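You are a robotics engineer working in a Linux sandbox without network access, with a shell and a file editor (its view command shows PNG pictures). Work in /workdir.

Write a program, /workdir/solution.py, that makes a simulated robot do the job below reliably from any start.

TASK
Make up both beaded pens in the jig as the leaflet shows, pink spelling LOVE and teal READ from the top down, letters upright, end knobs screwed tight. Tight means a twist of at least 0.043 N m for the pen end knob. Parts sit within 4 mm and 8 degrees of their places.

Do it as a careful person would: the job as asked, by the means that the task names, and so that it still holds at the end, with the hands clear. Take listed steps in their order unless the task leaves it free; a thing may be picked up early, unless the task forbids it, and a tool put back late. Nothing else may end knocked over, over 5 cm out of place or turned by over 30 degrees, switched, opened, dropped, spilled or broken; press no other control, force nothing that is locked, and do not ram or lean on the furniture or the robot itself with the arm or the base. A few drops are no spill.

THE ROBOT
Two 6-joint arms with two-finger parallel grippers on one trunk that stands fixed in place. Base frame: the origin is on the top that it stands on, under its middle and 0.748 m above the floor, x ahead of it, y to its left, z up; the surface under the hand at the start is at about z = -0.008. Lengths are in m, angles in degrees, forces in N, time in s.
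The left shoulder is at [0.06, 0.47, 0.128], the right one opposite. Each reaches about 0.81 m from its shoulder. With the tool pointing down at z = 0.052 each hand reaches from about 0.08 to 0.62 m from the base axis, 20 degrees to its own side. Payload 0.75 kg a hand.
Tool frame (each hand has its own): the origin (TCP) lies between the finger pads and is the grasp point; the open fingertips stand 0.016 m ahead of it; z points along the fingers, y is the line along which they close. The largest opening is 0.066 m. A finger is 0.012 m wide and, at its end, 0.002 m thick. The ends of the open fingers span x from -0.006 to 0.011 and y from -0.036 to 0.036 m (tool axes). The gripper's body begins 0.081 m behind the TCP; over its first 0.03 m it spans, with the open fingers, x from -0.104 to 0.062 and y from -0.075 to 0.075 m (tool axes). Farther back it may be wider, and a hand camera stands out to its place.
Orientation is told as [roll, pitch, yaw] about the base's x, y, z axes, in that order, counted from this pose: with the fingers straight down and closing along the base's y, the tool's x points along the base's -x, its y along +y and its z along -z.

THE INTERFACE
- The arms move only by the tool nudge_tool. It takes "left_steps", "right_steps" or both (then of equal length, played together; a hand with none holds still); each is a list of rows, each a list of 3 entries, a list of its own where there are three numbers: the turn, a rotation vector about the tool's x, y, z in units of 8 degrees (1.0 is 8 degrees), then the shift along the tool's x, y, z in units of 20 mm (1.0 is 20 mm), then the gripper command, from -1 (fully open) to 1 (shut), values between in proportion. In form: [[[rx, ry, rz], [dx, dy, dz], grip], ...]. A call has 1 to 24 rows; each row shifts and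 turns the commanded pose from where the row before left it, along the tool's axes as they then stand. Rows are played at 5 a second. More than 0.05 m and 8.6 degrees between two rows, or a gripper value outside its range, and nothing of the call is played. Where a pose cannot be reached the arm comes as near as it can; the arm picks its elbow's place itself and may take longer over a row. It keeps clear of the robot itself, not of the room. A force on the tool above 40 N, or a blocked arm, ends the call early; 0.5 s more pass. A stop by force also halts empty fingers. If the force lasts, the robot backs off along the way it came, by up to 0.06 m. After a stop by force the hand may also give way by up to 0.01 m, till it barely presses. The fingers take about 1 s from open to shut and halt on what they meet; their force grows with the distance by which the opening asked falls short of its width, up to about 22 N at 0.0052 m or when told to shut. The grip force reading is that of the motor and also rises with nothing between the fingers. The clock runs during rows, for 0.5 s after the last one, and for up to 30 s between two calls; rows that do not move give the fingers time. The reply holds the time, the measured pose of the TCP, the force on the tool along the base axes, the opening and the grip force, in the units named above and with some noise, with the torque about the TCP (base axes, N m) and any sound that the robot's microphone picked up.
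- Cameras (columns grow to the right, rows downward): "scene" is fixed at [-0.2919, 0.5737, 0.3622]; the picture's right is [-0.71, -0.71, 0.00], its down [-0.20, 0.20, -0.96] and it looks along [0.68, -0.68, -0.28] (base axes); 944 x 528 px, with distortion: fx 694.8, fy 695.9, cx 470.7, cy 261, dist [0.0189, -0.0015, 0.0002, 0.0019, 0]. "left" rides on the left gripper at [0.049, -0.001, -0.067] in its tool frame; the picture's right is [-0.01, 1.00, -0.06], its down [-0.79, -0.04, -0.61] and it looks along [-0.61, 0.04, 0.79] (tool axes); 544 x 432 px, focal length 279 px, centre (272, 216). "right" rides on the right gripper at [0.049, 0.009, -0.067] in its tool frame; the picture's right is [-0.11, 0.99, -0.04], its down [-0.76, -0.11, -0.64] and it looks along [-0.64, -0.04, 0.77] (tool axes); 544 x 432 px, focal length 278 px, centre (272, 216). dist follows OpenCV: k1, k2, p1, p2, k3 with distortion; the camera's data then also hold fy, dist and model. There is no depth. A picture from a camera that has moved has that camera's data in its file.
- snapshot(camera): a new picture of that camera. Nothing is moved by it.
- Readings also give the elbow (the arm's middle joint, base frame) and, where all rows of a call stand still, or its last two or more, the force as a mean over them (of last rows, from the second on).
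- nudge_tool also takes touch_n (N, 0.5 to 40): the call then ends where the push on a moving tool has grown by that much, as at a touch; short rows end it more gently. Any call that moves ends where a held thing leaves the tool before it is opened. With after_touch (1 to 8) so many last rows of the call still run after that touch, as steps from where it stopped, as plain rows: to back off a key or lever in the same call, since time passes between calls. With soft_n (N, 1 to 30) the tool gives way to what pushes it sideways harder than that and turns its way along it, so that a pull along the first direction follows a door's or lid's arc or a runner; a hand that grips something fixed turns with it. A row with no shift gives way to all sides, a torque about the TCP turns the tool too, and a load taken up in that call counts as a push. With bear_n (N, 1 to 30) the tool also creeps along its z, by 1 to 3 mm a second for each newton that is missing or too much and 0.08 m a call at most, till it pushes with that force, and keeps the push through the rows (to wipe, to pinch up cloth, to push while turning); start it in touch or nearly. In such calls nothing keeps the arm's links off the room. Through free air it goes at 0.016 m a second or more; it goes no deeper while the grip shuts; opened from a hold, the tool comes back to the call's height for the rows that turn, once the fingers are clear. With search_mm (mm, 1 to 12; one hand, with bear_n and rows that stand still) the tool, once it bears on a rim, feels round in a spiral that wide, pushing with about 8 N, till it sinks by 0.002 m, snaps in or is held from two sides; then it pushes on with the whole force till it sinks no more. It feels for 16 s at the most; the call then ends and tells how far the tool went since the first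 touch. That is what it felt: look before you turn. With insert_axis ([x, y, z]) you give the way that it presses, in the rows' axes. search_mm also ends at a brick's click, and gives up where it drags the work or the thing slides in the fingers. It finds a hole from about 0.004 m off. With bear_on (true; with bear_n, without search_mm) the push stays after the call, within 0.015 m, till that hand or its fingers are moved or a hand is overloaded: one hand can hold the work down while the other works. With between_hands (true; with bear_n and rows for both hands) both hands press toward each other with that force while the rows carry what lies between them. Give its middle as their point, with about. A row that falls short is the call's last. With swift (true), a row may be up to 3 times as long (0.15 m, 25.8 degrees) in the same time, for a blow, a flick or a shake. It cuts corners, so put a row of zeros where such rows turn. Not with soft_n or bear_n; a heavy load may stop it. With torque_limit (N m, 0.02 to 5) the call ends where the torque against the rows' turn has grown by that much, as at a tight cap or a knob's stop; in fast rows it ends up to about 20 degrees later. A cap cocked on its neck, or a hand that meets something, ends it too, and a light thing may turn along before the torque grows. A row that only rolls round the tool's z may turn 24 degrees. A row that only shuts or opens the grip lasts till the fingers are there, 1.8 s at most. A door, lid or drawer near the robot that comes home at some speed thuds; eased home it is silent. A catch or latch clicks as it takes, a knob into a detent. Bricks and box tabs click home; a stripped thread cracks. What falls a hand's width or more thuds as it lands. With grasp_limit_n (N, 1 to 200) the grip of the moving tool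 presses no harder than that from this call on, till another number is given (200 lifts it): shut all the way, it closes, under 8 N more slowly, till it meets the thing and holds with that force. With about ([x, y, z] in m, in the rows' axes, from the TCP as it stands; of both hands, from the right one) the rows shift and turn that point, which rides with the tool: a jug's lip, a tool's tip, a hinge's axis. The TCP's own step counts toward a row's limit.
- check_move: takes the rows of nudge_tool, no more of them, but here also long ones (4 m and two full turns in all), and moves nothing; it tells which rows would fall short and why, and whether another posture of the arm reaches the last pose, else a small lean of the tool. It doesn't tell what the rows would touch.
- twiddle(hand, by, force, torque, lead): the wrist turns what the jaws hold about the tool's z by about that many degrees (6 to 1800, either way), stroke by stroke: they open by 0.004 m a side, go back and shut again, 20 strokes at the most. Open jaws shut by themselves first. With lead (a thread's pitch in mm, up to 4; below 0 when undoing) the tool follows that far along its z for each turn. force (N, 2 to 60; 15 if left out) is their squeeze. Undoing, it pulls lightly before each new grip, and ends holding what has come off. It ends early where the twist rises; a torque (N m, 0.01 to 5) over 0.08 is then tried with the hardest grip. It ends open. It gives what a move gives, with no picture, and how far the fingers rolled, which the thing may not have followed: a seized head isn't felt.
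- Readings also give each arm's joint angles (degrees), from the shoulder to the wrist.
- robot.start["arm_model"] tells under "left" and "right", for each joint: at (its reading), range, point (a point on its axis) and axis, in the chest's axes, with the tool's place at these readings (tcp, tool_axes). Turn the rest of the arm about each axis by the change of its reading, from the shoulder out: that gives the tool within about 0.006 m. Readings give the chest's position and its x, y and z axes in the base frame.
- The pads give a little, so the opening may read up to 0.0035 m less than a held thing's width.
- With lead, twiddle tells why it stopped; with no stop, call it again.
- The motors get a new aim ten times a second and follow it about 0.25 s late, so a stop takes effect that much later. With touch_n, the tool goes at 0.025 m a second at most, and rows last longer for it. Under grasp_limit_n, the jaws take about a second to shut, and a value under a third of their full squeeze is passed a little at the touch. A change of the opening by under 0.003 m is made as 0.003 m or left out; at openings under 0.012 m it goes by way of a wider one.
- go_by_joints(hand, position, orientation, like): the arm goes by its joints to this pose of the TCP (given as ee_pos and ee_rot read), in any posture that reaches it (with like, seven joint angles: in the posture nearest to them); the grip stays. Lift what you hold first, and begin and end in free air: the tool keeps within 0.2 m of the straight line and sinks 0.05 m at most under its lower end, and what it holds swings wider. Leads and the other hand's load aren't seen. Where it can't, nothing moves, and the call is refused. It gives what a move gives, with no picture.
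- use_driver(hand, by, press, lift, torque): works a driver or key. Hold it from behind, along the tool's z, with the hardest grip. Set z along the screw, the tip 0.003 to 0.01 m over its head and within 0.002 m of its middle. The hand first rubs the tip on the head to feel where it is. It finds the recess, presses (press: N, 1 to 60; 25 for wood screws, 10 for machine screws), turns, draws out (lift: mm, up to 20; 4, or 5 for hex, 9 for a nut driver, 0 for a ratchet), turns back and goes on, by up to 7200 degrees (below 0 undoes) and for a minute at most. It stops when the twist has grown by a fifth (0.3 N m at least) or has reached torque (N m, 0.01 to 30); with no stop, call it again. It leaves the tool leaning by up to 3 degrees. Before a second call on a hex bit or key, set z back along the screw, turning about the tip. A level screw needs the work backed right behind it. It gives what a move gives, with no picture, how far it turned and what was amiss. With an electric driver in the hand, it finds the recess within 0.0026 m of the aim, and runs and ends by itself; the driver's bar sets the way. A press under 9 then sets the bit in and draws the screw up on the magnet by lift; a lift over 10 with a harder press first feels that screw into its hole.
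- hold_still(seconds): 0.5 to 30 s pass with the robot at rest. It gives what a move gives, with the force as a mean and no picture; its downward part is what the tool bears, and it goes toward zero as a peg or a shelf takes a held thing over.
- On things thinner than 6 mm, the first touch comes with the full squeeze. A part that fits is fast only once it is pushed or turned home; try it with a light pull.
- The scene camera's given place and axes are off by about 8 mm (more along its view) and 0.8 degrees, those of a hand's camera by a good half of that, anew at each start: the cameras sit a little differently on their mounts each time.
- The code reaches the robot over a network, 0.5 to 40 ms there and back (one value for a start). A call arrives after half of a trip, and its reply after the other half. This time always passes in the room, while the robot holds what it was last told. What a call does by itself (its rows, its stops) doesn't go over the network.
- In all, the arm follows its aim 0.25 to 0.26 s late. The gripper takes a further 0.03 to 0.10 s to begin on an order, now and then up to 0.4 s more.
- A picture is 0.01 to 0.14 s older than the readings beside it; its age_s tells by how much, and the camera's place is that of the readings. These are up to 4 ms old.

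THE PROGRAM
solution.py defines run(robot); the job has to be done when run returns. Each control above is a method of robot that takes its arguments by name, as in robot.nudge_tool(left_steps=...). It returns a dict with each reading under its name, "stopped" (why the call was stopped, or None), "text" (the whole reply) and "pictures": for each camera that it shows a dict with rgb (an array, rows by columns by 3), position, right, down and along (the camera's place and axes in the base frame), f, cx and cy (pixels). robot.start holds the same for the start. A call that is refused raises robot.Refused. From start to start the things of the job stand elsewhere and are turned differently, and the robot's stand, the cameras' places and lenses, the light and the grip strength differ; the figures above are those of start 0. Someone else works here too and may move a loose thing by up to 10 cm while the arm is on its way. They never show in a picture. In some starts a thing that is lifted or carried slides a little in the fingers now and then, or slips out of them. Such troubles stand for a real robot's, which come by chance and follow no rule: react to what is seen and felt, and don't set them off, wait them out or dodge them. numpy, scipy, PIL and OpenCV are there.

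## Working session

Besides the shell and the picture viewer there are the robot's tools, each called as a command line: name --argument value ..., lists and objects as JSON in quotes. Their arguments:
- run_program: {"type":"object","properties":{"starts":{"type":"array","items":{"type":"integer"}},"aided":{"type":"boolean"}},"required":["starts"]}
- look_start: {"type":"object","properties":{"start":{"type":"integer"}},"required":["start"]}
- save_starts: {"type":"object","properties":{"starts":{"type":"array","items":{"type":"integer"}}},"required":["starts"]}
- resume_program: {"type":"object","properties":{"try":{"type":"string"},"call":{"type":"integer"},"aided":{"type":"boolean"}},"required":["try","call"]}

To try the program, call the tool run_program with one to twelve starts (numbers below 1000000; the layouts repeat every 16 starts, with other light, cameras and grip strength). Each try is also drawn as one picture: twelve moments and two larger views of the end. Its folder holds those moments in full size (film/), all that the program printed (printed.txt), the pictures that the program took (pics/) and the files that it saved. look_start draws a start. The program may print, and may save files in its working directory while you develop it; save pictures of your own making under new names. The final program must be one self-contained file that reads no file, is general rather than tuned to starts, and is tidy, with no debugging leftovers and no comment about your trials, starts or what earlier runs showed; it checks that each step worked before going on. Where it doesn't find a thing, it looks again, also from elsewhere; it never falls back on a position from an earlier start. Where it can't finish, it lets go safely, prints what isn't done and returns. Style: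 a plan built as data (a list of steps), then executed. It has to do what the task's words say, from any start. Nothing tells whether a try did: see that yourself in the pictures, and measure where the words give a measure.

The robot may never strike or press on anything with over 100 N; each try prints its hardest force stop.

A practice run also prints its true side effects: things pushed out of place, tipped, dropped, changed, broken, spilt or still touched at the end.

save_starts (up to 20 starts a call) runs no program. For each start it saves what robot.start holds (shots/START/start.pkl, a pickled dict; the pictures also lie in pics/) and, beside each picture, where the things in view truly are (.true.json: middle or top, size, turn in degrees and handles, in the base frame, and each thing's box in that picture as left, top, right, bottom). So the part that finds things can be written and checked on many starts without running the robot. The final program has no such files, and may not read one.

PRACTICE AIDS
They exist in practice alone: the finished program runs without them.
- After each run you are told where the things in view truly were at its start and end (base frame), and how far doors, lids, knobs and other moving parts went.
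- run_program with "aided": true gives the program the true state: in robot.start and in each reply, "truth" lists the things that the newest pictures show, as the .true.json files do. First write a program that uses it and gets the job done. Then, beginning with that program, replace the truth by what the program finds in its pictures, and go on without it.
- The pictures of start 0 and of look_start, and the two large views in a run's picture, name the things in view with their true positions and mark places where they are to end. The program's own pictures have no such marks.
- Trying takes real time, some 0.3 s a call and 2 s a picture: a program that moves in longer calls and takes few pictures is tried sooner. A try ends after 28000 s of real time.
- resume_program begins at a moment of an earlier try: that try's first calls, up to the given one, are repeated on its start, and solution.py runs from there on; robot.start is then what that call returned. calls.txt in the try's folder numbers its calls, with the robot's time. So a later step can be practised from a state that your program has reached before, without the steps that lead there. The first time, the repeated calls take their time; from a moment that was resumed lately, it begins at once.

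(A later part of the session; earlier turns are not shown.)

```bash
cd /workdir && cat src/80_job.py; cat tools/dbg.py tools/build.py tools/ed.py
```

```text
# ---------------------------------------------------------------- the steps of the job

@dataclass(frozen=True)
class Step:
    action: str
    kind: Kind
    pen: str
    height: float           # of the part's middle above the table when it is in place, nominal

    def __str__(self):
        return f"{self.action} the {self.kind} ({self.pen} pen)"


WORDS = {"pink": [("red", "L"), ("orange", "O"), ("purple", "V"), ("white", "E")],
         "teal": [("blue", "R"), ("white", "E"), ("yellow", "A"), ("green", "D")]}
STACK = PEN_SEAT + COLLAR_END
BARRELS = [Step("seat", Kind("barrel", pen), pen, PEN_SEAT) for pen in WORDS]
BEADS = [Step("thread", Kind("bead", *WORDS[pen][3 - row]), pen, STACK + (row + 0.5) * BEAD_EDGE)
         for row in range(4) for pen in WORDS]
KNOBS = [Step("start", Kind("knob", "gold"), pen, STACK + 4 * BEAD_EDGE + KNOB_HEIGHT / 2)
         for pen in WORDS]
PLAN = ([replace(step, action="free") for step in BEADS + KNOBS] + BARRELS + BEADS
        + [replace(step, action=action) for step in KNOBS for action in ("start", "tighten")])

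TIGHT = 0.043          # N m
ATTEMPTS = 6


class Job:
    """Carries out the steps; each action raises Trouble unless its result has been checked."""

    def __init__(self, robot):
        self.bench = Bench(robot)
        self.table = Table(self.bench, [step.kind for step in BARRELS + BEADS + KNOBS])
        self.hands = Hands(self.bench, self.table)
        self.begun = set()

    def prepare(self):
        self.table.survey(self.bench.calibrate())

    def carry_out(self, step):
        action = {"free": self.free, "tighten": self.tighten}.get(step.action, self.fit)
        for _ in range(ATTEMPTS):
            try:
                self.hands.recover()
                return action(step)
            except Trouble as trouble:
                print(f"{step}: {trouble}")
                DBG("TROUBLE", step, trouble)
                if step.action == "free":
                    return
        raise Trouble(f"could not {step}")

    def on_axis(self, pen, height):
        """The upright pose on a socket's axis, at a nominal height above the table."""
        return self.bench.jig @ shift([0, SOCKET_Y[pen], height])

    def target(self, step):
        turns, rise = {"barrel": (6, 0.06), "bead": (4, PEN_SEAT + ROD_END - step.height + 0.024),
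                       "knob": (12, 0.025)}[step.kind.form]
        goals = self.on_axis(step.pen, step.height) @ turn("z", np.arange(turns) * 2 * np.pi / turns)
        return Target(lambda in_hand: goals, rise, step.pen)

    def free(self, step):
        """Moves a part out of a place where no hand would get at it well once the pens stand."""
        def boxed_in(part, limit):
            tops, self.bench.tops = self.bench.tops, dict.fromkeys(SOCKET_Y, PEN_TOP)
            self.bench.open_places.append(part.place.copy())
            stuck = self.bench.jig_gap(part.place) < 0.08 and not self.hands.can_lift(part, limit)
            self.bench.tops = tops
            self.bench.open_places.pop()
            return stuck

        if any(part.kind == step.kind and boxed_in(part, 7) for part in self.table.parts):
            part = self.table.find(step.kind, lambda part: (not boxed_in(part, EASY), not boxed_in(part, 7)))
            if boxed_in(part, EASY):
                self.hands.relay(part, self.target(step))

    def fit(self, step):
        """Fetches a step's part and brings it to its place, unless it already got there."""
        if step not in self.begun or not self.in_place(step):
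            hold = self.hands.fetch(step.kind, self.target(step))
            self.begun.add(step)
            getattr(self, step.action)(hold, step)
            if not self.in_place(step):
                raise Trouble("it is not seen in its place")
        self.table.kinds.remove(step.kind)

    def seat(self, hold, step):
        hands, bench = self.hands, self.bench
        bench.tops[step.pen] = SOCKET_TOP
        bench.go(hold.arm, hold.tool_for(hold.goal, 0.06))
        for rise in (0.05, 0.03):
            hands.watch(hold)
            hold.arm.slide(hold.tool_for(hold.goal, rise), 0.008)
            hands.watch(hold, hold.arm.settle(hold.tool_for(hold.goal, rise), 1 * MM))
        hold.lodges = hold.goal[2, 3] + 17 * MM
        hands.lower(hold, shift(5 * MM * EZ) @ hold.goal, 5 * MM)
        if hold.pose[2, 3] > hold.lodges:
            raise Trouble("it does not go into its socket")
        hands.release(hold, 0.06)

    def sight_rod(self, hold, pen, length):
        """Finds the end of a standing pen's rod from three places, with a part in the hand."""
        arm, seated = hold.arm, self.on_axis(pen, PEN_SEAT)
        above = carry(seated, ROD_END * EZ) + 0.028 * EZ
        working = hold.tool_for(hold.goal, above[2] - hold.goal[2, 3])
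        leaning = [hand_pose(above, arm.bearing(above) + aside * DEG, 40 * DEG) for aside in (0, -30, 30)]
        for pose in [working] * int(working[2, 0] < -0.2) + leaning:
            places = [pose @ shift(aside * EY) for aside in (-0.035, 0.035, 0)]
            if all(self.bench.can_be(arm, place, 1 * MM) for place in places):
                break
        else:
            raise Trouble(f"no place from which to see the {pen} rod")
        scenes = []
        for place in places:
            self.bench.go(arm, place)
            view = arm.look()
            self.hands.watch(hold, view)
            scenes.append((view, view.clear([carry(hold.pose, hold.part.kind.shape.corners)])))
        end, mark = find_rod_end(scenes, seated, length, MM * np.array([8, 8, 1.5]))
        DBG("  rod", (end - carry(seated, ROD_END * EZ)) / MM, mark)
        if mark < 0.3:
            raise Trouble(f"the end of the {pen} rod is not seen")
        return end

    def put_on_rod(self, hold, step, depth):
        """Lowers a held part over the end of a rod, by so much or till it bears there."""
        hands, arm = self.hands, hold.arm
        foot = -step.kind.shape.corners[:, 2].min()
        for _ in range(4):
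            end = self.sight_rod(hold, step.pen, min(PEN_SEAT + ROD_END - step.height + foot - 4 * MM, 0.025))
            touching = shift(end + self.bench.size * foot * EZ - hold.goal[:3, 3]) @ hold.goal
            self.bench.go(arm, hold.tool_for(touching, 18 * MM))
            hands.watch(hold)
            arm.slide(hold.tool_for(touching, 6 * MM), 0.008)
            for _ in range(3):
                if not hands.watch(hold, arm.settle(hold.tool_for(touching, 2.5 * MM), 0.4 * MM, 1 * MM)):
                    break
            hold.lodges = touching[2, 3] - 0.4 * depth
            hands.lower(hold, shift(-depth * EZ) @ touching, 2 * MM, 5)
            hands.watch(hold)
            if hold.pose[2, 3] < hold.lodges:
                return
            DBG("  MISSED", (touching - hold.pose)[2, 3] / MM)
            arm.slide(shift(0.02 * EZ) @ arm.pose, 0.008)
        raise Trouble("it does not go onto the rod")

    def thread(self, hold, step):
        self.put_on_rod(hold, step, 7 * MM)
        self.hands.lower(hold, shift(1 * MM * EZ) @ hold.goal, 6 * MM)
        self.hands.release(hold, hold.target.rise)

    def start(self, hold, step):
        self.put_on_rod(hold, step, 6 * MM)
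        hold.arm.follow(self.stroke(hold.arm, hold.arm.pose, step)[1][:24], 0.008)
        self.hands.release(hold, 0.03)

    def in_place(self, step):
        """Whether a step's part is seen on its pen or in its socket, from any of some places."""
        bench, pose = self.bench, self.on_axis(step.pen, step.height)
        place, rays = pose[:3, 3], []
        bench.tops[step.pen] = PEN_TOP
        sockets = [carry(self.on_axis(pen, 0), SOCKET_HULL) for pen in SOCKET_Y]
        arms = sorted(bench.arms, key=lambda arm: -abs(arm.q - REST_JOINTS).max())
        for arm, distance, lean, aside in itertools.product(
                arms, (0.16, 0.2, 0.25), (35, 45, 25), (0, -30, 30, -60, 60)):
            outlook = arm.aimed_at(place, distance, arm.bearing(place) + aside * DEG, lean * DEG)
            ray = outlook[:3, :3] @ GAZE
            if (len(rays) < 5 and all(angle_between(ray, other) > 20 * DEG for other in rays)
                    and bench.can_be(arm, outlook, 8 * MM, opening=0.05)
                    and bench.jig_gap(place - np.outer(np.arange(0.03, distance, 0.005), ray), step.pen).min() > 6 * MM):
                bench.go(arm, outlook, 0.05)
                view = arm.look()
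                rays.append(ray)
                mark, seen = match_part(view, step.kind, pose @ turn("z", DEG * np.arange(0, 90, 15)),
                                        view.clear(sockets), 6 * MM, level=False)
                DBG("  check", mark, (seen - pose)[:3, 3] / MM)
                if mark > 0.55:
                    return True
        return False

    def stroke(self, arm, tool, step):
        """The postures in which an arm turns a tool pose clockwise about a pen, as far as it can."""
        axis = shift(self.on_axis(step.pen, 0)[:3, 3])
        halves = []
        for way in (1, -1):
            halves.append([arm.joints_for(tool)])
            for angle in way * DEG * np.arange(7, 360, 7):
                q = arm.joints_for(axis @ turn("z", angle) @ inv(axis) @ tool)
                if (joint_room(q) < 4 * DEG or q[2] < 45 * DEG or abs(q - halves[-1][-1]).max() > 30 * DEG
                        or self.bench.room(arm, q, opening=GAP, astride=step.pen) < 8 * MM):
                    break
                halves[-1].append(q)
        return halves[0][::-1], halves[1][1:]

    def tighten(self, step):
        """Turns the knob till the fingers, whose squeeze is limited, slip on it at enough twist."""
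        tips = self.on_axis(step.pen, step.height - 1.5 * MM)[:3, 3]
        ways = [(arm, lean, sum(self.stroke(arm, hand_pose(tips, arm.bearing(tips), lean * DEG), step), []))
                for arm in self.bench.arms for lean in (0, 8, 15, 22, 29, 36)]
        arm, lean, path = max(ways, key=lambda way: len(way[2]) - 0.2 * way[1])
        DBG("  strokes", arm.hand, lean, len(path))
        start, squeeze = arm.pose_at(path[0]), 16
        self.bench.go(arm, arm.pose_at(path[len(path) // 2]) @ shift(-0.025 * EZ), GAP)
        arm.slide(arm.pose_at(path[len(path) // 2]), 0.008)
        idle, done, at = arm.twist(25), 0, len(path) // 2
        while done < 3600:
            arm.follow(path[at::-1])
            arm.settle(start, 1 * MM, 1 * MM)
            arm.grip(0, grasp_limit_n=squeeze)
            at = 0
            for stretch in np.array_split(path[1:], 1 + len(path) // 20):
                arm.follow(stretch)
                at, done = at + len(stretch), done + 7 * len(stretch)
                twist = arm.twist(4) - idle
                if twist > 0.03:
                    twist = arm.twist(25) - idle
                DBG("  turned", done, twist, arm.width / MM, arm.force, (carry(arm.pose, TIPS) - tips) / MM)
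                if twist > 0.03:
                    break
            arm.grip(GAP)
            if twist > 1.4 * TIGHT:
                arm.follow(path[at:len(path) // 2:-1 if at > len(path) // 2 else 1])
                return arm.slide(arm.pose @ shift(-0.025 * EZ), 0.01)
            squeeze = min(squeeze + 2 * (twist > 0.03), 24)
        raise Trouble("it does not get tight")

    def withdraw(self):
        """Lays down what is still held and takes both hands clear, as far as that can be done."""
        for move, *arms in [(self.hands.recover,)] + [(self.bench.rest, arm) for arm in self.bench.arms]:
            try:
                move(*arms)
            except Trouble as trouble:
                print(f"While withdrawing: {trouble}.")


def run(robot):
    job, to_do = Job(robot), list(PLAN)
    try:
        job.prepare()
        while to_do:
            DBG("STEP", len(PLAN) - len(to_do), to_do[0]); save_job(job, len(PLAN) - len(to_do))
            job.carry_out(to_do[0])
            to_do.pop(0)
    except Trouble as trouble:
        print(f"Giving up: {trouble}.")
    job.withdraw()
    for step in to_do:
        print(f"Not done: {step}")

import pickle,time
np.set_printoptions(suppress=True,linewidth=200,precision=3)
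REC=[None]
def _f(a):
    if isinstance(a,(float,np.floating)): return f'{a:.3f}'.rstrip('0')
    if isinstance(a,np.ndarray): return '['+' '.join(_f(x) for x in a.ravel().astype(float))+']'
    if isinstance(a,(list,tuple)): return '('+' '.join(_f(x) for x in a)+')'
    return str(a)
def DBG(*a): print(f'#{len(REC[0].log)-1 if REC[0] else 0}',*[_f(x) for x in a],file=open('dbg.txt','a'))
class Rec:
    def __init__(s,robot):
        s.robot=robot;s.start=robot.start;s.Refused=robot.Refused;s.log=[];REC[0]=s;s.truth=[];s.add('start',{},robot.start)
    def add(s,name,kw,r):
        d={k:v for k,v in r.items() if k!='pictures'}
        d['pictures']={c:{k:v for k,v in p.items() if k!='rgb'} for c,p in r.get('pictures',{}).items()}
        if r.get('pictures') and 'truth' in r: s.truth=r['truth']
        s.log.append((name,dict(kw),d))
    def __getattr__(s,name):
        def f(**kw):
            r=getattr(s.robot,name)(**kw);s.add(name,kw,r)
            if r['stopped']: DBG('STOP',name,r['stopped'])
            return r
        return f
    def save(s): pickle.dump(s.log,open('log.pkl','wb'))
def TR(name): return [t for t in REC[0].truth if name in t['name']]
def dump(b,name='state.pkl',**more):
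    pickle.dump(dict(arms=[{k:v for k,v in a.__dict__.items() if k not in('robot','reply')} for a in b.arms],jig=b.jig,level=b.level,size=b.size,call=len(REC[0].log)-1,**more),open(name,'wb'))
LET=dict(red='L',orange='O',purple='V',white='E',blue='R',yellow='A',green='D')
KINDS=[Kind('barrel','pink'),Kind('barrel','teal')]+[Kind('bead',c,l) for c,l in LET.items()]+[Kind('bead','white','E')]+[Kind('knob','gold')]*2
def TT(name):
    for t in TR(name): DBG('TRUE',t['name'],np.array(t['centre']),t['yaw'],t['tilt'],t['foot_top_z'])
def observe(b,a,p,d=.14):
    o=b.other(a);o.opening=FULL_OPENING
    for dist in (d,d+.05,d+.12):
      for lean in (60,50,40):
        for dh in (0,-30,30):
            g=o.aimed_at(p,dist,o.bearing(p)+dh*DEG,lean*DEG)
            if b.can_be(o,g,.03,things=a.balls(a.q)): b.go(o,g);return o.look()
def save_all(b,tb,name='state.pkl',**more):
    dump(b,name,parts=[(p.kind.__dict__,p.pose,p.mark) for p in tb.parts],tops=b.tops,**more);DBG('SAVED',name)
def restore(robot,d,name='state.pkl'):
    st=pickle.load(open(f'/workdir/runs/{d}/{name}','rb'));b=Bench(robot)
    for a,v in zip(b.arms,st['arms']):
        a.__dict__.update({k:x for k,x in v.items() if k not in('q','width')})
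    b.jig,b.level,b.size,b.tops=st['jig'],st['level'],st['size'],st['tops']
    tb=Table(b,KINDS);tb.parts=[Part(Kind(**k),p,m) for k,p,m in st['parts']]
    return b,tb,st
def save_job(job,n):
    b,tb=job.bench,job.table
    dump(b,f's{n}.pkl',parts=[(p.kind.__dict__,p.pose,p.mark) for p in tb.parts],doubtful=[(p.kind.__dict__,p.pose,p.mark) for p in tb.doubtful],tops=b.tops,open_places=b.open_places,kinds=[k.__dict__ for k in tb.kinds])
def restore_job(robot,d,n):
    st=pickle.load(open(f'/workdir/runs/{d}/s{n}.pkl','rb'));job=Job(robot);b,tb=job.bench,job.table
    for a,v in zip(b.arms,st['arms']):
        a.__dict__.update({k:x for k,x in v.items() if k not in('q','width')})
    b.jig,b.level,b.size,b.tops,b.open_places=st['jig'],st['level'],st['size'],st['tops'],st['open_places']
    tb.parts=[Part(Kind(**k),p,m) for k,p,m in st['parts']];tb.doubtful=[Part(Kind(**k),p,m) for k,p,m in st['doubtful']];tb.kinds=[Kind(**k) for k in st['kinds']]
    return job
def resume(robot,d,n,stop=99,sweep=False):
    job=restore_job(robot,d,n);b,tb=job.bench,job.table
    if sweep: tb.overview=[tb.scene(v) for a in b.arms for v in b.sweep(a)]
    for i,step in list(enumerate(PLAN))[n:stop]:
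        DBG("STEP",i,step);save_job(job,i);job.carry_out(step)
    job.withdraw();return job
# usage: build.py [exp file]  -> solution.py ; with --final strips the DBG lines
import sys,glob,re
src=''.join(open(f).read() for f in sorted(glob.glob('/workdir/src/[0-9]*.py')))
if '--final' in sys.argv:
    src=''.join(l for l in src.splitlines(True) if not l.lstrip().startswith('DBG'))
    src=src.rstrip()+'\n'
else:
    src+=open('/workdir/tools/dbg.py').read()
    if len(sys.argv)>1: src+=open(sys.argv[1]).read()
    src+='\n_run=run\ndef run(robot):\n    r=Rec(robot)\n    try: _run(r)\n    except Exception:\n        import traceback;DBG(traceback.format_exc()[-900:]);print("CRASH")\n    finally: r.save()\n'
compile(src,'solution.py','exec')
open('/workdir/solution.py','w').write(src)
def sub(p,a,b):
    import glob
    p=glob.glob(f'/workdir/src/{p}*.py')[0];s=open(p).read();assert s.count(a)==1,(p,a,s.count(a));open(p,'w').write(s.replace(a,b))
def span(p,a,b,new):
    """replace from the start of a up to the start of b (b None: to the end)"""
    import glob
    p=glob.glob(f'/workdir/src/{p}*.py')[0];s=open(p).read();assert s.count(a)==1,(p,a,s.count(a));i=s.index(a);j=len(s) if b is None else s.index(b,i);open(p,'w').write(s[:i]+new+s[j:])
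```

```bash
cd /workdir && cat tools/lib.py tools/g.sh tools/j.py tools/tr.py tools/s.py; ls runs | tail -20; ls exp; df -h . | tail -1; free -m; nproc
```

```text
import glob,pickle,time,sys,os
exec(''.join(open(f).read() for f in sorted(glob.glob('/workdir/src/[0-9]*.py'))))
np.set_printoptions(suppress=True,linewidth=200)
class Fake:
    def __init__(s,L): s.start=L[0];s.cur=L[0]
    def snapshot(s,camera): return s.cur
def montage(ims,cols,out='/workdir/v/a.png'):
    H=max(i.shape[0] for i in ims);W=max(i.shape[1] for i in ims)
    ims=[np.pad(i,((0,H-i.shape[0]),(0,W-i.shape[1]),(0,0))) for i in ims]
    while len(ims)%cols: ims.append(ims[0]*0)
    cv2.imwrite(out,np.vstack([np.hstack(ims[i:i+cols]) for i in range(0,len(ims),cols)]))
def _f(a):
    if isinstance(a,(float,np.floating)): return f'{a:.3f}'.rstrip('0')
    if isinstance(a,np.ndarray): return '['+' '.join(_f(x) for x in a.ravel().astype(float))+']'
    if isinstance(a,(list,tuple)): return '('+' '.join(_f(x) for x in a)+')'
    return str(a)
def DBG(*a): print(*[_f(x) for x in a])
class Run:
    """offline replay of a recorded run"""
    def __init__(s,d,state='state.pkl'):
        d=d if os.path.isdir(d) else '/workdir/runs/'+d
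        s.dir=d;s.log=pickle.load(open(d+'/log.pkl','rb'))
        files=sorted(glob.glob(d+'/pics/*.png'),key=lambda f:int(os.path.basename(f).split('_')[0]))
        s.snaps=[i for i,l in enumerate(s.log) if l[0]=='snapshot']
        s.file=dict(zip(s.snaps,files[-len(s.snaps):]))
        s.start=s.log[0][2];s.queue=[1,2];s.bench=b=Bench(s)
        if os.path.exists(d+'/'+state):
            s.state=st=pickle.load(open(d+'/'+state,'rb'))
            for a,v in zip(b.arms,st['arms']): a.__dict__.update(v)
            b.jig,b.level,b.size=st['jig'],st['level'],st['size']
    def snapshot(s,camera):
        i=s.queue.pop(0);p=dict(s.log[i][2]['pictures'][camera]);p['rgb']=cv2.imread(s.file[i])[...,::-1].copy()
        return {'pictures':{camera:p}}
    def hand(s,i): return s.log[i][1]['camera']
    def view(s,i):
        a=s.bench.arms[s.hand(i)=='right']
        j=max(k for k in range(i) if 'left_ee_pos' in s.log[k][2]);a.note(s.log[j][2]);s.queue=[i];v=a.look();v.truth=s.log[i][2].get('truth',[]);v.i=i;return v
def draw(v,items=(),scale=1,box=None):
    """items: (shape, base pose) ; returns bgr image turned upright"""
    im=np.clip(v.rgb[...,::-1],0,255).astype(np.uint8)
    x0,y0=0,0
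    if box is not None:
        c,r=box;x0,y0=int(c[0]-r),int(c[1]-r);im=np.pad(im,((400,400),(400,400),(0,0)))[max(y0+400,0):max(y0+400,0)+2*r,max(x0+400,0):max(x0+400,0)+2*r]
    im=cv2.resize(im,None,fx=scale,fy=scale,interpolation=cv2.INTER_CUBIC)
    for sh,P in items:
        if isinstance(sh,np.ndarray): px=v.pixels(carry(P,sh.reshape(-1,3)))
        else:
            C=inv(v.pose)@P;pts,_,_,w=sh.outline(inv(C)[:3,3]);px=v.project(carry(C,pts[w>0]))
        for p in px:
            u,w=np.round((p-[x0,y0]+.5)*scale-.5).astype(int)
            if 0<=u<im.shape[1]-1 and 0<=w<im.shape[0]-1: im[w:w+1+(scale>1),u:u+1+(scale>1)]=(0,255,0)
    return im[::-1,::-1].copy()
LET=dict(red='L',orange='O',purple='V',white='E',blue='R',yellow='A',green='D')
def kind_of(t):
    c=t['name'].split()[0]
    return Kind('knob','gold') if 'knob' in t['name'] else Kind('bead',c,LET[c]) if 'bead' in t['name'] else Kind('barrel',c) if 'barrel' in t['name'] else None
KINDS=[Kind('barrel','pink'),Kind('barrel','teal')]+[Kind('bead',c,l) for c,l in LET.items()]+[Kind('bead','white','E')]+[Kind('knob','gold')]*2
def layout(s):
    jig,T=pickle.load(open('/workdir/tools/layouts.pkl','rb'))[s]
    if s==14: jig[:2]=.37,-.11
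    if s==4: jig[3]=-.11
    b=Bench(Fake([pickle.load(open(f'/workdir/shots/{s}/start.pkl','rb'))]));b.jig,b.level,b.size=jig_pose(jig),jig[2],jig[4]
    tb=Table(b,KINDS);rest=[t for t in T if 'rest' in t['name']][0]
    for t in T:
        k=kind_of(t)
        if not k: continue
        if k.form=='barrel':
            h=wrap(rest['yaw']+90,180)-90;P=lying(k,t['centre'],h*DEG,90*DEG,b.level+.011,b.size)@shift(-.0265*EZ)
        else: P=lying(k,t['centre'],t['yaw']*DEG,0,b.level,b.size)
        tb.parts.append(Part(k,P,1))
    return b,tb
def load_state(d,name='state.pkl'):
    R=Run(d,name);b=R.bench;st=R.state;b.tops=st['tops'];tb=Table(b,KINDS);tb.parts=[Part(Kind(**k),p,m) for k,p,m in st['parts']]
    b.open_places=st.get('open_places',b.open_places)
    return R,b,tb
def why(b,tb,part,n=8):
    rows=[]
    for arm,(tool,rank) in itertools.product(b.arms,grasps(part)):
        way=[tool,tool@shift(-.025*EZ),tool@shift(-.05*EZ),shift(.01*EZ)@tool];q=np.array([arm.joints_for(p) for p in way])
        jr=min(map(joint_room,q))/DEG;r0=b.room(arm,q,-2*MM,None,GAP)/MM;r1=b.room(arm,q,-2*MM,tb.things(but=part),GAP)/MM
        rows.append((min(jr-1,r1.min()-2),arm.hand,round(heading_of(-tool[:,0])/DEG),rank,jr,r0,r1))
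    for r in sorted(rows,key=lambda r:-r[0])[:n]: DBG(*r)
#!/bin/bash
# usage: g.sh 028_0 from to  -> dbg lines between calls
awk -v a=$2 -v b=$3 '{n=substr($1,2)+0; if (n>=a && n<=b) print}' runs/${1/_/_start}/dbg.txt | cut -c1-${4:-190}
import pickle,sys
L=pickle.load(open('/workdir/runs/'+sys.argv[1].replace('_','_start')+'/log.pkl','rb'))
for i in range(int(sys.argv[2]),int(sys.argv[3])+1):
    n,kw,r=L[i]
    if n=='nudge_tool':
        h='left' if 'left_steps' in kw else 'right';j=r[h+'_joint angles']
        ex=[l for l in r['text'].splitlines() if not l.startswith(('left_','right_','chest','clock'))]
        print(i,h[0],len(kw[h+'_steps']),r[h+'_ee_pos'],j[:2]+j[3:],r[h+'_ft_force'],r[h+'_gripper_width'],*[e[:150] for e in ex])
# tr.py 030_7 from to name... : truth whenever it changes
import pickle,sys
L=pickle.load(open('/workdir/runs/'+sys.argv[1].replace('_','_start')+'/log.pkl','rb'));last=None
for i in range(int(sys.argv[2]),min(int(sys.argv[3])+1,len(L))):
    n,kw,r=L[i]
    if n!='snapshot': continue
    T=[t for t in r.get('truth',[]) if any(a in t['name'] for a in sys.argv[4:])]
    s=' | '.join(f"{t['name'][:3]} {[round(1000*c,1) for c in t['centre']]} y{t['yaw']:.0f} t{t['tilt']:.0f}" for t in T)
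    if s!=last and s: print(i,s)
    last=s or last
# usage: s.py cols scale run:call[,call..] ...  -> montage of the snapshots at (or last before) these calls
import sys,glob,pickle,os,cv2,numpy as np
cols=int(sys.argv[1]);sc=float(sys.argv[2]);ims=[]
for spec in sys.argv[3:]:
    d,calls=spec.split(':');d='/workdir/runs/'+d.replace('_','_start');log=pickle.load(open(d+'/log.pkl','rb'))
    files=sorted(glob.glob(d+'/pics/*.png'),key=lambda f:int(os.path.basename(f).split('_')[0]))
    snaps=[i for i,l in enumerate(log) if l[0]=='snapshot'];F=dict(zip(snaps,files[-len(snaps):]))
    for c in calls.split(','):
        i=max(k for k in snaps if k<=int(c));im=cv2.imread(F[i])
        if log[i][1]['camera']!='scene': im=im[::-1,::-1].copy()
        im=cv2.resize(im,None,fx=sc,fy=sc,interpolation=cv2.INTER_CUBIC if sc>1 else cv2.INTER_AREA)
        cv2.putText(im,f'{spec.split(":")[0]} #{i}',(3,14),0,.45,(255,255,0),1);ims.append(im)
H=max(i.shape[0] for i in ims);W=max(i.shape[1] for i in ims)
ims=[np.pad(i,((0,H-i.shape[0]),(0,W-i.shape[1]),(0,0))) for i in ims]
while len(ims)%cols: ims.append(ims[0]*0)
cv2.imwrite('/workdir/v/a.png',np.vstack([np.hstack(ims[i:i+cols]) for i in range(0,len(ims),cols)]))
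029_start0
029_start1
029_start11
029_start12
029_start14
029_start15
029_start2
029_start3
029_start4
029_start5
029_start7
029_start8
030_start0
030_start11
030_start14
030_start3
030_start4
030_start5
030_start7
030_start8
e1.py
e10.py
e11.py
e2.py
e3.py
e4.py
e5.py
e6.py
e7.py
e8.py
e9.py
/dev/vda        252G  4.6G   77G   6% /
               total        used        free      shared  buff/cache   available
Mem:            3984         368        3439          13         423        3616
Swap:              0           0           0
2
```

```bash
cd /workdir && cat tools/t30.py; cat tools/ev2.py; cut -c1-190 runs/030_start7/dbg.txt | sed -n 1,75p
```

```text
exec(open('/workdir/tools/lib.py').read())
import collections
rng=np.random.default_rng(int(sys.argv[1]));res=collections.defaultdict(list)
def best(b,H,part,skews,cants,leans,openings):
    along=heading_of(part.pose[:,0]);out=np.inf
    for skew,cant,lean,h,arm in itertools.product(skews,cants,leans,(0,90,180,270),b.arms):
        for op in openings:
            op=(op+14.6*(np.cos(skew*DEG)+abs(np.sin(skew*DEG))-1)+8*abs(np.sin(cant*DEG)))*MM*b.size
            tool=shift(part.place)@turn('z',along+(h+skew)*DEG)@turn('x',cant*DEG)@hand_pose(np.zeros(3),0,lean*DEG)
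            way=[tool@shift(-k*EZ) for k in (0,.012,.025,.05)]+[shift(.012*EZ)@tool]
            out=min(out,H.strain(arm,way,None,op))
            if out<10: return out
    return out
L=(25,35,15,42,5,-15,-30)
for s in range(int(sys.argv[1]),16,2):
    b,tb=layout(s);H=Hands(b,tb);b.tops=dict.fromkeys(SOCKET_Y,PEN_TOP);k=Kind('bead','red','L')
    for n in range(16):
        while True:
            p=np.r_[rng.uniform(-.09,.1),rng.uniform(-.12,.12),0];out=norm(p-np.clip(p,*PLATE))
            if out>.009 or (out==0 and np.hypot(p[0],abs(p[1])-.042)>.022): break
        part=Part(k,lying(k,carry(b.jig,p),rng.uniform(0,7),0,b.level+(out==0)*.0135*b.size,b.size),1);b.open_places=[part.place]
        r=[best(b,H,part,(0,15,-15),(0,),L,(21,))]
        r.append(r[0] if r[0]<12 else min(r[0],best(b,H,part,(30,-30,45),(0,),L,(21,))))
        r.append(r[0] if r[0]<12 else min(r[0],best(b,H,part,(0,15,-15),(15,-15,28,-28),L,(21,))))
        r.append(min(r) if min(r)<12 else min(r+[best(b,H,part,(30,-30,45),(15,-15,28,-28),L,(21,))]))
        res['plate' if out==0 else 'table'].append(r)
        if r[3]>15: DBG(s,p*1000,r)
for k,r in res.items(): DBG(k,len(r),(np.array(r)<15).mean(0),(np.array(r)<1e9).mean(0))
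# marks of true table parts in close views: true pose, and upside down
exec(open('/workdir/tools/lib.py').read())
import collections
res=collections.defaultdict(list)
for d in sys.argv[1:]:
    d=d.replace('_','_start');R=Run(d,'s0.pkl' if os.path.exists(f'/workdir/runs/{d}/s0.pkl') else 'state.pkl');b=R.bench;tb=Table(b,KINDS)
    for i in R.snaps[6:][::max(1,len(R.snaps)//90)]:
        v=R.view(i);sc=tb.scene(v)
        for t in v.truth:
            k=kind_of(t)
            if not k or k.form=='barrel' or t['centre'][2]>b.level+.012 or t['tilt']>3: continue
            P=lying(k,t['centre'],t['yaw']*DEG,0,b.level,b.size)
            if norm(P[:3,3]-v.pose[:3,3])>.23 or sample(sc[1],v.pixels(carry(P@scaled(1.6),k.shape.corners))).min()<.9: continue
            m,Q=judge(v,k,[P],sc[1],8*MM);p=Part(k,Q,0);tb.measure(p,[sc]);Q=p.pose
            res[k.paint].append((m,judge(v,k,[Q],sc[1],MM)[0]-judge(v,k,[Q@turn('x',np.pi)],sc[1],MM)[0],d[:4]+d[9:]+f':{i}'))
for k,r in res.items():
    m=np.array([x[0] for x in r]);g=np.array([x[1] for x in r])
    DBG(k,len(r),np.percentile(m,[0,5,25,50]),'flip',np.percentile(g,[0,5,25,50]),[r[i][2] for i in np.argsort(m)[:3]])
#89 calib (11 12) 0.829 [0.348 0.018 -0.007 0.095 0.979] [2.846 3.206 1.097 5.331 0.919]
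#89 STEP 0 free the white E bead (pink pen)
#89 STEP 1 free the green D bead (teal pen)
#89 STEP 2 free the purple V bead (pink pen)
#89 STEP 3 free the yellow A bead (teal pen)
#89 STEP 4 free the orange O bead (pink pen)
#89 STEP 5 free the white E bead (teal pen)
#89 STEP 6 free the red L bead (pink pen)
#89 STEP 7 free the blue R bead (teal pen)
#89 STEP 8 free the gold knob (pink pen)
#89 STEP 9 free the gold knob (teal pen)
#89 STEP 10 seat the pink barrel (pink pen)
#96   examine pink barrel 0 [0.318 0.203 0.011] 0.914 0.822
#96 confirm pink barrel [0.318 0.203 0.011] 90.856 0.886 ()
#96 take pink barrel left 0.025 [52.452 27.67 94.365 -11.685 75.891 -18.65] [39.824 22.204 123.657 113.886 48.031 -146.253] 6.149
#99   close in 0.938 0.953 [0.317 0.206 0.013]
#104   close in 0.956 0.942 [0.317 0.206 0.013]
#114   watch SLID 12.2 0.84 [9.603 0. 15.702] [0.272 -0.127 0.456] [-0.028 -2.423 0.104]
#122   watch SLID 12.2 0.813 [9.875 -0.127 16.158] [0.122 -0.086 0.02] [-0.091 -1.049 0.244]
#127   lower 25.6/0.0/0 19.5/0.7/-0 14.4/0.8/1 10.4/0.4/-0 6.8/0.1/1 0.5/0.8/0
#132   check 0.802 [-1.194 0.76 -3.95]
#132 STEP 11 seat the teal barrel (teal pen)
#136   examine teal barrel 0 [0.364 0.219 0.01] 0.848 0.762
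#136 confirm teal barrel [0.364 0.219 0.01] 89.889 0.823 ()
#136 take teal barrel left 0.025 [48.548 37.574 80.255 -16.692 88.762 -21.989] [74.621 29.927 99.048 -89.807 39.423 116.302] 5.42
#139   close in 0.882 0.836 [0.364 0.221 0.012]
#142   close in 0.871 0.811 [0.364 0.221 0.012]
#150   watch  12.2 0.709 [10.092 0. 17.346] [0.234 -0.039 -0.216] [-0.071 -0.862 0.121]
#164   lower 25.8/0.0/0 22.0/1.2/0 15.9/0.8/-1 10.4/0.7/1 5.6/0.8/-2 1.1/0.4/1 0.2/0.2/-1
#169   check 0.794 [-1.282 -0.038 -3.953]
#169 STEP 12 thread the white E bead (pink pen)
#177   examine white E bead 0 [0.448 -0.135 -0.001] 0.89 0.799
#177   examine white E bead 90 [0.449 -0.135 -0.] 0.401 0.577
#177   examine white E bead 180 [0.448 -0.135 -0.001] 0.772 0.8
#177 confirm white E bead [0.448 -0.135 -0.001] 0.003 0.863 ()
#177 take white E bead right 0.025 [53.538 34.126 89.161 -41.472 54.435 98.606] [72.008 42.124 53.772 -32.481 71.8 73.476] 8.87
#180   close in 0.877 0.837 [0.448 -0.135 -0.001]
#183   close in 0.894 0.767 [0.449 -0.135 -0.001]
#193   watch  13.8 0.761 [2.556 0. 16.048] [0.51 0.002 -0.827] [-0.007 1.102 -0.007]
#200   rod [-0.9 -0.3 0.] 0.685
#219   lower 9.3/0.0/0 8.6/0.4/1 8.5/0.3/0 7.3/0.3/-1 6.0/0.5/0 3.7/0.1/0 2.5/0.3/0 -1.7/0.8/-1
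#230   lower 55.2/0.0/0 48.4/0.5/0 41.6/0.8/0 36.5/0.2/0 31.9/0.2/0 28.3/1.2/-0 19.3/0.7/-0 15.7/0.7/1 10.5/0.4/-1 5.0/0.4/-1 -0.2/1.1/-0
#235   check 0.8 [-0.616 0.435 -1.078]
#235 STEP 13 thread the green D bead (teal pen)
#243   examine green D bead 0 [0.472 0.042 -0.001] 0.802 0.857
#243   examine green D bead 90 [0.472 0.042 -0.001] 0.536 0.761
#243   examine green D bead 180 [0.472 0.042 -0.001] 0.769 0.857
#243 confirm green D bead [0.472 0.042 -0.001] 0.003 0.818 ()
#243 take green D bead right 0.021 [53.108 54.022 47.358 -7.514 54.614 19.818] [49.567 24.413 80.89 21.972 58.059 -54.681] 15.264
#250   close in 0.853 0.937 [0.471 0.042 -0.001]
#255   close in 0.878 0.929 [0.471 0.042 -0.001]
#265   watch  13.8 0.902 [1.193 0. 17.246] [-0.232 -0.07 0.114] [-0.003 0.729 0.001]
#272   rod [0.4 0. -0.3] 0.602
#298   lower 9.3/0.0/0 8.5/0.3/1 5.8/0.4/2 2.8/1.5/-0 0.7/0.9/0 0.8/1.0/1 -0.3/0.8/0
#309   lower 56.5/0.0/0 45.5/1.5/1 43.2/0.3/1 37.8/0.9/2 31.5/0.3/1 25.3/1.9/1 18.9/0.1/1 16.4/0.6/1 10.8/0.0/1 4.9/0.8/1 0.1/0.7/1
#314   check 0.739 [-0.148 -0.123 -0.565]
#314 STEP 14 thread the purple V bead (pink pen)
#318   examine purple V bead 0 [0.287 -0.311 -0.001] 0.904 0.898
#318   examine purple V bead 90 [0.287 -0.311 -0.001] 0.655 0.813
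#318   examine purple V bead 180 [0.287 -0.311 -0.001] 0.793 0.9
#318 confirm purple V bead [0.287 -0.311 -0.001] 0.003 0.902 ()
#318 take purple V bead right 0.025 [37.3 21.445 110.653 -2.159 77.487 -5.498] [54.52 33.831 64.572 23.347 59.674 131.19] 7.215
#321   close in 0.923 0.85 [0.286 -0.311 -0.001]
#326   close in 0.957 0.794 [0.286 -0.311 -0.001]
#334   watch  13.8 0.704 [3.259 0. 16.022] [0.127 0.061 -0.979] [0.001 -1.795 0.]
#337   watch SLID 13.8 0.839 [3.386 0.061 15.043] [0.205 -0.089 0.569] [-0.002 8.437 0.001]
#341   rod [0. 0. -0.3] 0.703
#367   lower 9.2/0.0/0 9.2/0.1/0 9.3/0.3/1 3.7/0.5/1 2.3/1.6/1 0.5/0.2/0
#372   lower 42.9/0.0/0 39.7/0.6/2 39.1/0.8/2 38.3/1.5/3 37.8/1.3/8
#378   check 0.818 [-0.371 -0.101 -1.134]
#378 STEP 15 thread the yellow A bead (teal pen)
#416   examine yellow A bead 0 [0.198 -0.17 -0.] 0.877 0.809
#416   examine yellow A bead 90 [0.198 -0.17 -0.] 0.658 0.727
#416   examine yellow A bead 180 [0.198 -0.17 -0.] 0.788 0.812
#416 confirm yellow A bead [0.198 -0.17 -0.] 0.007 0.857 ()
```

```bash
cd /workdir && tools/g.sh 030_3 85 260 | grep -v "free the" | head -50; echo; tools/g.sh 030_8 85 260 | grep -v "free the" | head -45
```

```text
#90 calib (13 12) 0.813 [0.349 0.006 -0.005 0.1 0.998] [2.833 3.213 1.095 5.326 0.563]
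#95   examine red L bead 0 [0.449 0.036 0.002] 0.854 0.868
#95   examine red L bead 90 [0.45 0.036 0.002] 0.574 0.523
#95   examine red L bead 180 [0.449 0.035 0.002] 0.677 0.869
#95 confirm red L bead [0.449 0.036 0.002] 0.015 0.858 ()
#95 take red L bead left 0.026 [47.857 36.651 80.322 0.273 40.305 -0.314] [65.193 26.866 97.713 27.713 46.759 -71.842] 4.448
#101   close in 0.83 0.9 [0.449 0.037 0.002]
#106   close in 0.848 0.881 [0.45 0.036 0.002]
#114   watch SLID 13.9 0.873 [3.971 0. 16.197] [-0.523 -0.045 0.062] [0.002 1.542 0.007]
#121   lower 6.0/0.0/0 3.7/0.4/0 0.9/0.0/-2 0.9/0.2/-0 -0.1/0.4/0
#123 STEP 10 seat the pink barrel (pink pen)
#128   examine pink barrel 0 [0.27 0.267 0.013] 0.673 0.685
#128 confirm pink barrel [0.27 0.267 0.013] 89.466 0.677 ()
#128 take pink barrel left 0.026 [62.792 14.166 120.115 -25.845 69.47 -37.587] [71.016 19.399 116.082 -95.317 41.343 126.003] 4.909
#131   close in 0.855 0.937 [0.269 0.267 0.014]
#134   close in 0.845 0.937 [0.27 0.267 0.013]
#142   watch  12.4 0.895 [8.912 0. 19.689] [0.407 -0.091 -0.101] [0.241 -0.555 -0.402]
#158   lower 24.4/0.0/0 20.4/1.6/0 14.8/0.7/0 10.3/0.6/1 4.2/0.7/1 0.7/0.7/2 -0.7/0.7/0
#163   check 0.721 [-0.888 1.411 -4.072]
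#163 STEP 11 seat the teal barrel (teal pen)
#167   examine teal barrel 0 [0.315 0.245 0.012] 0.819 0.615
#167 confirm teal barrel [0.315 0.245 0.012] 88.991 0.758 ()
#167 take teal barrel left 0.026 [58.288 20.108 110.399 -27.108 71.273 -42.784] [73.349 31.076 94.833 -81.842 43.139 110.735] 4.934
#170   close in 0.87 0.871 [0.315 0.245 0.013]
#173   close in 0.876 0.89 [0.315 0.244 0.012]
#191   watch SLID 12.4 0.761 [6.184 0. 18.048] [2.711 0.305 1.382] [-0.353 4.334 0.533]
#194   watch SLID 12.4 0.713 [8.895 0.305 19.43] [1.345 -0.13 -0.819] [0.003 -1.915 0.067]
#200   watch SLID 12.4 0.757 [10.24 0.175 18.611] [0.411 -0.088 -0.275] [0.046 -1.129 -0.04]
#216   lower 25.7/0.0/0 20.7/1.0/1 15.9/0.6/1 14.5/0.4/3 8.0/0.2/1 5.0/0.3/2 2.0/0.2/4 1.8/0.2/6
#221   check 0.77 [-1.658 0.058 -4.097]
#221 STEP 12 thread the white E bead (pink pen)
#228   examine white E bead 0 [0.327 -0.135 0.002] 0.857 0.754
#228   examine white E bead 90 [0.328 -0.137 0.002] 0.385 0.431
#228   examine white E bead 180 [0.327 -0.135 0.002] 0.771 0.74
#228 confirm white E bead [0.327 -0.135 0.002] 0.001 0.826 ()
#228 take white E bead right 0.026 [31.675 22.357 114.167 60.711 51.477 -120.974] [73.169 37.208 64.792 -39.254 67.615 79.922] 7.385
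#232   close in 0.828 0.86 [0.327 -0.136 0.002]
#239   close in 0.824 0.884 [0.328 -0.136 0.002]
#247   watch SLID 13.9 0.73 [2.417 0. 15.473] [0.261 -0.065 -0.044] [-0.011 4.01 -0.008]
#254   rod [1.8 1. -0.7] 0.593

#90 calib (13 11) 0.867 [0.35 0.044 -0.007 0.103 1.055] [2.849 3.212 1.093 5.334 0.77]
#98   examine gold knob 0 [0.447 0.029 0.002] 0.921 0.903
#98   examine gold knob 90 [0.445 0.031 0.001] 0.813 0.607
#98   examine gold knob 180 [0.444 0.032 0.002] 0.763 0.52
#98   examine yellow A bead 0 [0.443 0.03 0.] 0.389 0.367
#98   examine yellow A bead 90 [0.446 0.028 0.001] 0.329 0.293
#98   examine yellow A bead 180 [0.444 0.029 0.] 0.323 0.401
#98   examine orange O bead 0 [0.444 0.034 0.] 0. 0.268
#98   examine orange O bead 90 [0.452 0.029 0.] 0. 0.177
#98   examine orange O bead 180 [0.445 0.034 0.] 0. 0.198
#98 confirm gold knob [0.447 0.029 0.002] 0.003 0.916 (0.382 0.081)
#98 take gold knob left 0.027 [50.922 38.731 76.662 -12.321 43.814 32.535] [68.34 24.498 102.574 33.164 41.975 -70.737] 5.098
#101   close in 0.929 0.869 [0.447 0.029 0.001]
#108   close in 0.942 0.822 [0.447 0.029 0.001]
#122   watch  15.9 0.935 [2.365 0. 14.027] [-0.496 0.02 0.322] [0.005 2.849 0.015]
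#129   lower 5.5/0.0/0 3.8/0.4/-1 2.6/0.3/0 -0.3/0.5/0
#131 STEP 10 seat the pink barrel (pink pen)
#136   examine pink barrel 0 [0.163 0.261 0.011] 0.675 0.85
#136 confirm pink barrel [0.163 0.261 0.011] 90.242 0.727 ()
#136 take pink barrel left 0.027 [66.895 14.772 119.109 -3.151 77.608 -4.227] [73.417 41.261 75.566 -53.135 94.338 125.426] 4.337
#139   close in 0.675 0.942 [0.162 0.262 0.011]
#144   close in 0.665 0.837 [0.162 0.262 0.011]
#154   watch SLID 13.2 0.387 [9.75 0. 18.978] [0.11 -3.158 0.734] [0.118 -3.962 -0.234]
#157   watch SLID 13.2 0.696 [9.86 -3.158 19.711] [0.788 2.831 -0.727] [0.015 1.112 -0.015]
#163   watch SLID 13.2 0.686 [10.648 -0.328 18.984] [-0.483 0.238 0.144] [0.149 2.083 -0.217]
#172   lower 24.9/0.0/0 18.9/0.2/0 16.0/1.3/1 10.3/1.1/1 4.1/0.6/1 1.0/0.4/1 0.4/0.2/0
#178   check 0.322 [-5.408 -2.152 -5.085]
#180   check 0.001 [-5.005 -2.099 5.369]
#182   check 0.614 [-1.356 -1.154 -2.666]
#182 STEP 11 seat the teal barrel (teal pen)
#186   examine teal barrel 0 [0.209 0.272 0.01] 0.888 0.836
#186 confirm teal barrel [0.209 0.272 0.01] 90.197 0.873 ()
#186 take teal barrel left 0.027 [59.378 16.293 116.702 -6.968 77.885 -9.894] [71.207 26.127 103.708 -87.732 42.032 120.164] 4.446
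#189   close in 0.861 0.897 [0.209 0.274 0.011]
#194   close in 0.835 0.877 [0.209 0.274 0.011]
#202   watch  13.2 0.734 [9.88 0. 17.454] [0.035 -0.003 -0.118] [-0.01 -0.971 0.02]
#205   watch SLID 11.7 0.535 [9.915 -0.003 17.336] [0.522 -0.867 1.167] [-0.16 -6.243 0.334]
#207   watch  11.7 0.532 [10.437 -0.87 18.503] [-0.012 -0.009 0.038] [0.009 0.045 -0.012]
#208   watch  11.7 0.529 [10.437 -0.87 18.503] [-0.013 -0.008 0.047] [0.01 0.039 -0.013]
#210   watch SLID 11.7 0.544 [10.437 -0.87 18.503] [-0.6 0.056 0.315] [0.214 2.911 -0.277]
#214   lower 24.3/0.0/0 20.4/1.4/-0 16.6/1.0/1 16.2/2.0/5 16.1/2.2/8
#214 TROUBLE seat the teal barrel (teal pen) it does not go into its socket
#220   watch  11.4 0.553 [9.837 -0.814 18.818] [-0.325 -0.028 -0.107] [0.084 -0.774 -0.119]
#225   lower 5.5/0.0/0 2.8/0.9/-1 2.3/1.2/2 2.2/1.4/3 1.6/1.4/8
#230   check 0.182 [0.873 2.326 3.199]
```

```bash
cd /workdir && python - <<'E'
import pickle
for d in ('030_start3','030_start8'):
    L=pickle.load(open(f'runs/{d}/log.pkl','rb'))
    seen={}
    for n,kw,r in L[:90]:
        for t in r.get('truth',[]):
            if 'barrel' in t['name'] or 'rest' in t['name']: seen[t['name']]=t
    for t in seen.values(): print(d,{k:v for k,v in t.items() if k!='box'})
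E
grep -h "TROUBLE" runs/030_*/dbg.txt runs/029_start1/dbg.txt | cut -c1-170
```

```text
030_start3 {'name': 'pink pen barrel', 'centre': [0.251, 0.244, 0.012], 'size': [0.012, 0.014, 0.155], 'yaw': 82.0, 'tilt': 90, 'foot_top_z': [0.006, 0.018]}
030_start3 {'name': 'teal pen barrel', 'centre': [0.296, 0.222, 0.012], 'size': [0.012, 0.014, 0.155], 'yaw': 67.0, 'tilt': 90, 'foot_top_z': [0.006, 0.018]}
030_start3 {'name': 'pen rest', 'centre': [0.284, 0.253, 0.001], 'size': [0.094, 0.089, 0.015], 'yaw': -110.0, 'tilt': 0, 'foot_top_z': [-0.006, 0.009]}
030_start8 {'name': 'pink pen barrel', 'centre': [0.167, 0.235, 0.01], 'size': [0.013, 0.015, 0.164], 'yaw': 87.0, 'tilt': 90, 'foot_top_z': [0.004, 0.017]}
030_start8 {'name': 'teal pen barrel', 'centre': [0.214, 0.246, 0.01], 'size': [0.013, 0.015, 0.164], 'yaw': 84.0, 'tilt': 90, 'foot_top_z': [0.004, 0.017]}
030_start8 {'name': 'pen rest', 'centre': [0.187, 0.262, 0.0], 'size': [0.093, 0.084, 0.015], 'yaw': -77.0, 'tilt': 0, 'foot_top_z': [-0.008, 0.007]}
#110 TROUBLE free the purple V bead (pink pen) the purple V bead is no longer where it was
#374 TROUBLE thread the purple V bead (pink pen) no hand gets at the purple V bead the right way
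#378 TROUBLE thread the purple V bead (pink pen) no hand gets at the purple V bead the right way
#382 TROUBLE thread the purple V bead (pink pen) no hand gets at the purple V bead the right way
#386 TROUBLE thread the purple V bead (pink pen) no hand gets at the purple V bead the right way
#390 TROUBLE thread the purple V bead (pink pen) no hand gets at the purple V bead the right way
#394 TROUBLE thread the purple V bead (pink pen) no hand gets at the purple V bead the right way
#622 TROUBLE thread the red L bead (pink pen) the red L bead is no longer where it was
#805 TROUBLE thread the blue R bead (teal pen) the blue R bead was not found
#598 TROUBLE thread the white E bead (teal pen) stopped in row 4 (right hand): the held thing left the tool; the commanded pose is now the measured one
#733 TROUBLE thread the blue R bead (teal pen) it is not seen in its place
#825 TROUBLE thread the blue R bead (teal pen) the blue R bead was not found
#919 TROUBLE thread the blue R bead (teal pen) the blue R bead was not found
#1013 TROUBLE thread the blue R bead (teal pen) the blue R bead was not found
#1107 TROUBLE thread the blue R bead (teal pen) the blue R bead was not found
#1201 TROUBLE thread the blue R bead (teal pen) the blue R bead was not found
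#536 TROUBLE thread the orange O bead (pink pen) stopped in row 7 (right hand): the held thing left the tool; the commanded pose is now the measured one
#626 TROUBLE thread the white E bead (teal pen) stopped in row 11 (right hand): the held thing left the tool; the commanded pose is now the measured one
#762 TROUBLE thread the blue R bead (teal pen) it is not seen in its place
#856 TROUBLE thread the blue R bead (teal pen) the blue R bead was not found
#950 TROUBLE thread the blue R bead (teal pen) the blue R bead was not found
#1044 TROUBLE thread the blue R bead (teal pen) the blue R bead was not found
#1138 TROUBLE thread the blue R bead (teal pen) the blue R bead was not found
#1232 TROUBLE thread the blue R bead (teal pen) the blue R bead was not found
#214 TROUBLE seat the teal barrel (teal pen) it does not go into its socket
#173 TROUBLE seat the teal barrel (teal pen) it does not go into its socket
#304 TROUBLE seat the teal barrel (teal pen) the teal barrel was not found
#386 TROUBLE seat the teal barrel (teal pen) it does not go into its socket
#531 TROUBLE seat the teal barrel (teal pen) the teal barrel was not found
#642 TROUBLE seat the teal barrel (teal pen) the teal barrel was not found
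```

```bash
cd /workdir && python tools/tr.py 030_8 190 232 "teal pen"; python tools/j.py 030_8 194 214 | cut -c1-150; python tools/s.py 2 1.3 030_8:198,202,205,210
```

```text
191 tea [214.0, 246.0, 10.0] y152 t90
202 tea [218.0, 223.0, 60.0] y-65 t90
205 tea [357.0, 2.0, 146.0] y-57 t0
207 tea [360.0, 0.0, 141.0] y-57 t5
210 tea [359.0, 0.0, 119.0] y-57 t6
220 tea [214.0, -18.0, 39.0] y-31 t91
230 tea [208.0, -20.0, -2.0] y-30 t90
195 l 4 [0.2142, 0.2579, 0.0267] [59.3, 17.2, 115.3, -7.1, 79.9, -10.0] [0.8, 0.2, 0.6] 0.0273 left joints allow a turn about the tool's z of: [160.0,
197 l 3 [0.2119, 0.2605, 0.0239] [59.5, 17.4, 115.9, -7.2, 79.5, -9.5] [0.1, -0.8, 1.1] 0.0273 left joints allow a turn about the tool's z of: [160.0,
199 l 2 [0.212, 0.2607, 0.0231] [59.5, 17.6, 115.9, -7.2, 79.5, -9.5] [0.3, 0.2, 1.7] 0.0132 left joints allow a turn about the tool's z of: [160.0, -
200 l 5 [0.2104, 0.2605, 0.0373] [59.7, 15.6, 115.5, -7.1, 81.8, -9.7] [0.0, -1.7, -0.9] 0.0132 left joints allow a turn about the tool's z of: [160.0
201 l 6 [0.2168, 0.2371, 0.0733] [60.7, 15.0, 107.7, -6.6, 90.1, -9.9] [0.2, -1.1, -1.8] 0.0132 left joints allow a turn about the tool's z of: [160.0
203 l 24 [0.3189, 0.0285, 0.2125] [75.4, 10.1, 98.2, -63.1, 51.2, 89.9] [-0.8, 0.1, 0.9] 0.0117 left joints allow a turn about the tool's z of: [260.0
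204 l 8 [0.3566, 0.0156, 0.134] [70.7, 20.0, 99.8, -73.1, 42.6, 102.2] [0.1, 0.5, 0.6] 0.0117 left joints allow a turn about the tool's z of: [270.0, 
206 l 4 [0.3578, 0.014, 0.1292] [69.2, 20.2, 96.7, -61.6, 41.5, 91.3] [-0.4, 3.3, -0.1] 0.0117 left joints allow a turn about the tool's z of: [260.0,
209 l 6 [0.3574, 0.0147, 0.1082] [69.3, 22.0, 98.4, -65.4, 40.0, 96.3] [0.0, -0.2, 1.4] 0.0117 left joints allow a turn about the tool's z of: [270.0,
211 l 3 [0.3561, 0.0149, 0.1045] [69.6, 22.5, 98.6, -66.5, 40.6, 97.0] [0.6, -0.6, 1.3] 0.0114 left joints allow a turn about the tool's z of: [270.0,
212 l 3 [0.3562, 0.014, 0.1008] [69.7, 23.1, 98.5, -67.1, 40.6, 97.6] [0.0, -0.4, 2.0] 0.0114 left joints allow a turn about the tool's z of: [270.0, 
213 l 3 [0.3582, 0.0125, 0.1004] [69.8, 23.5, 98.6, -69.1, 40.6, 99.2] [-2.2, 3.3, 6.2] 0.0114 left joints allow a turn about the tool's z of: [270.0,
214 l 3 [0.3586, 0.0127, 0.1003] [69.7, 23.5, 98.8, -69.6, 40.4, 99.9] [-2.2, 0.7, 9.3] 0.0114 left joints allow a turn about the tool's z of: [270.0,
```

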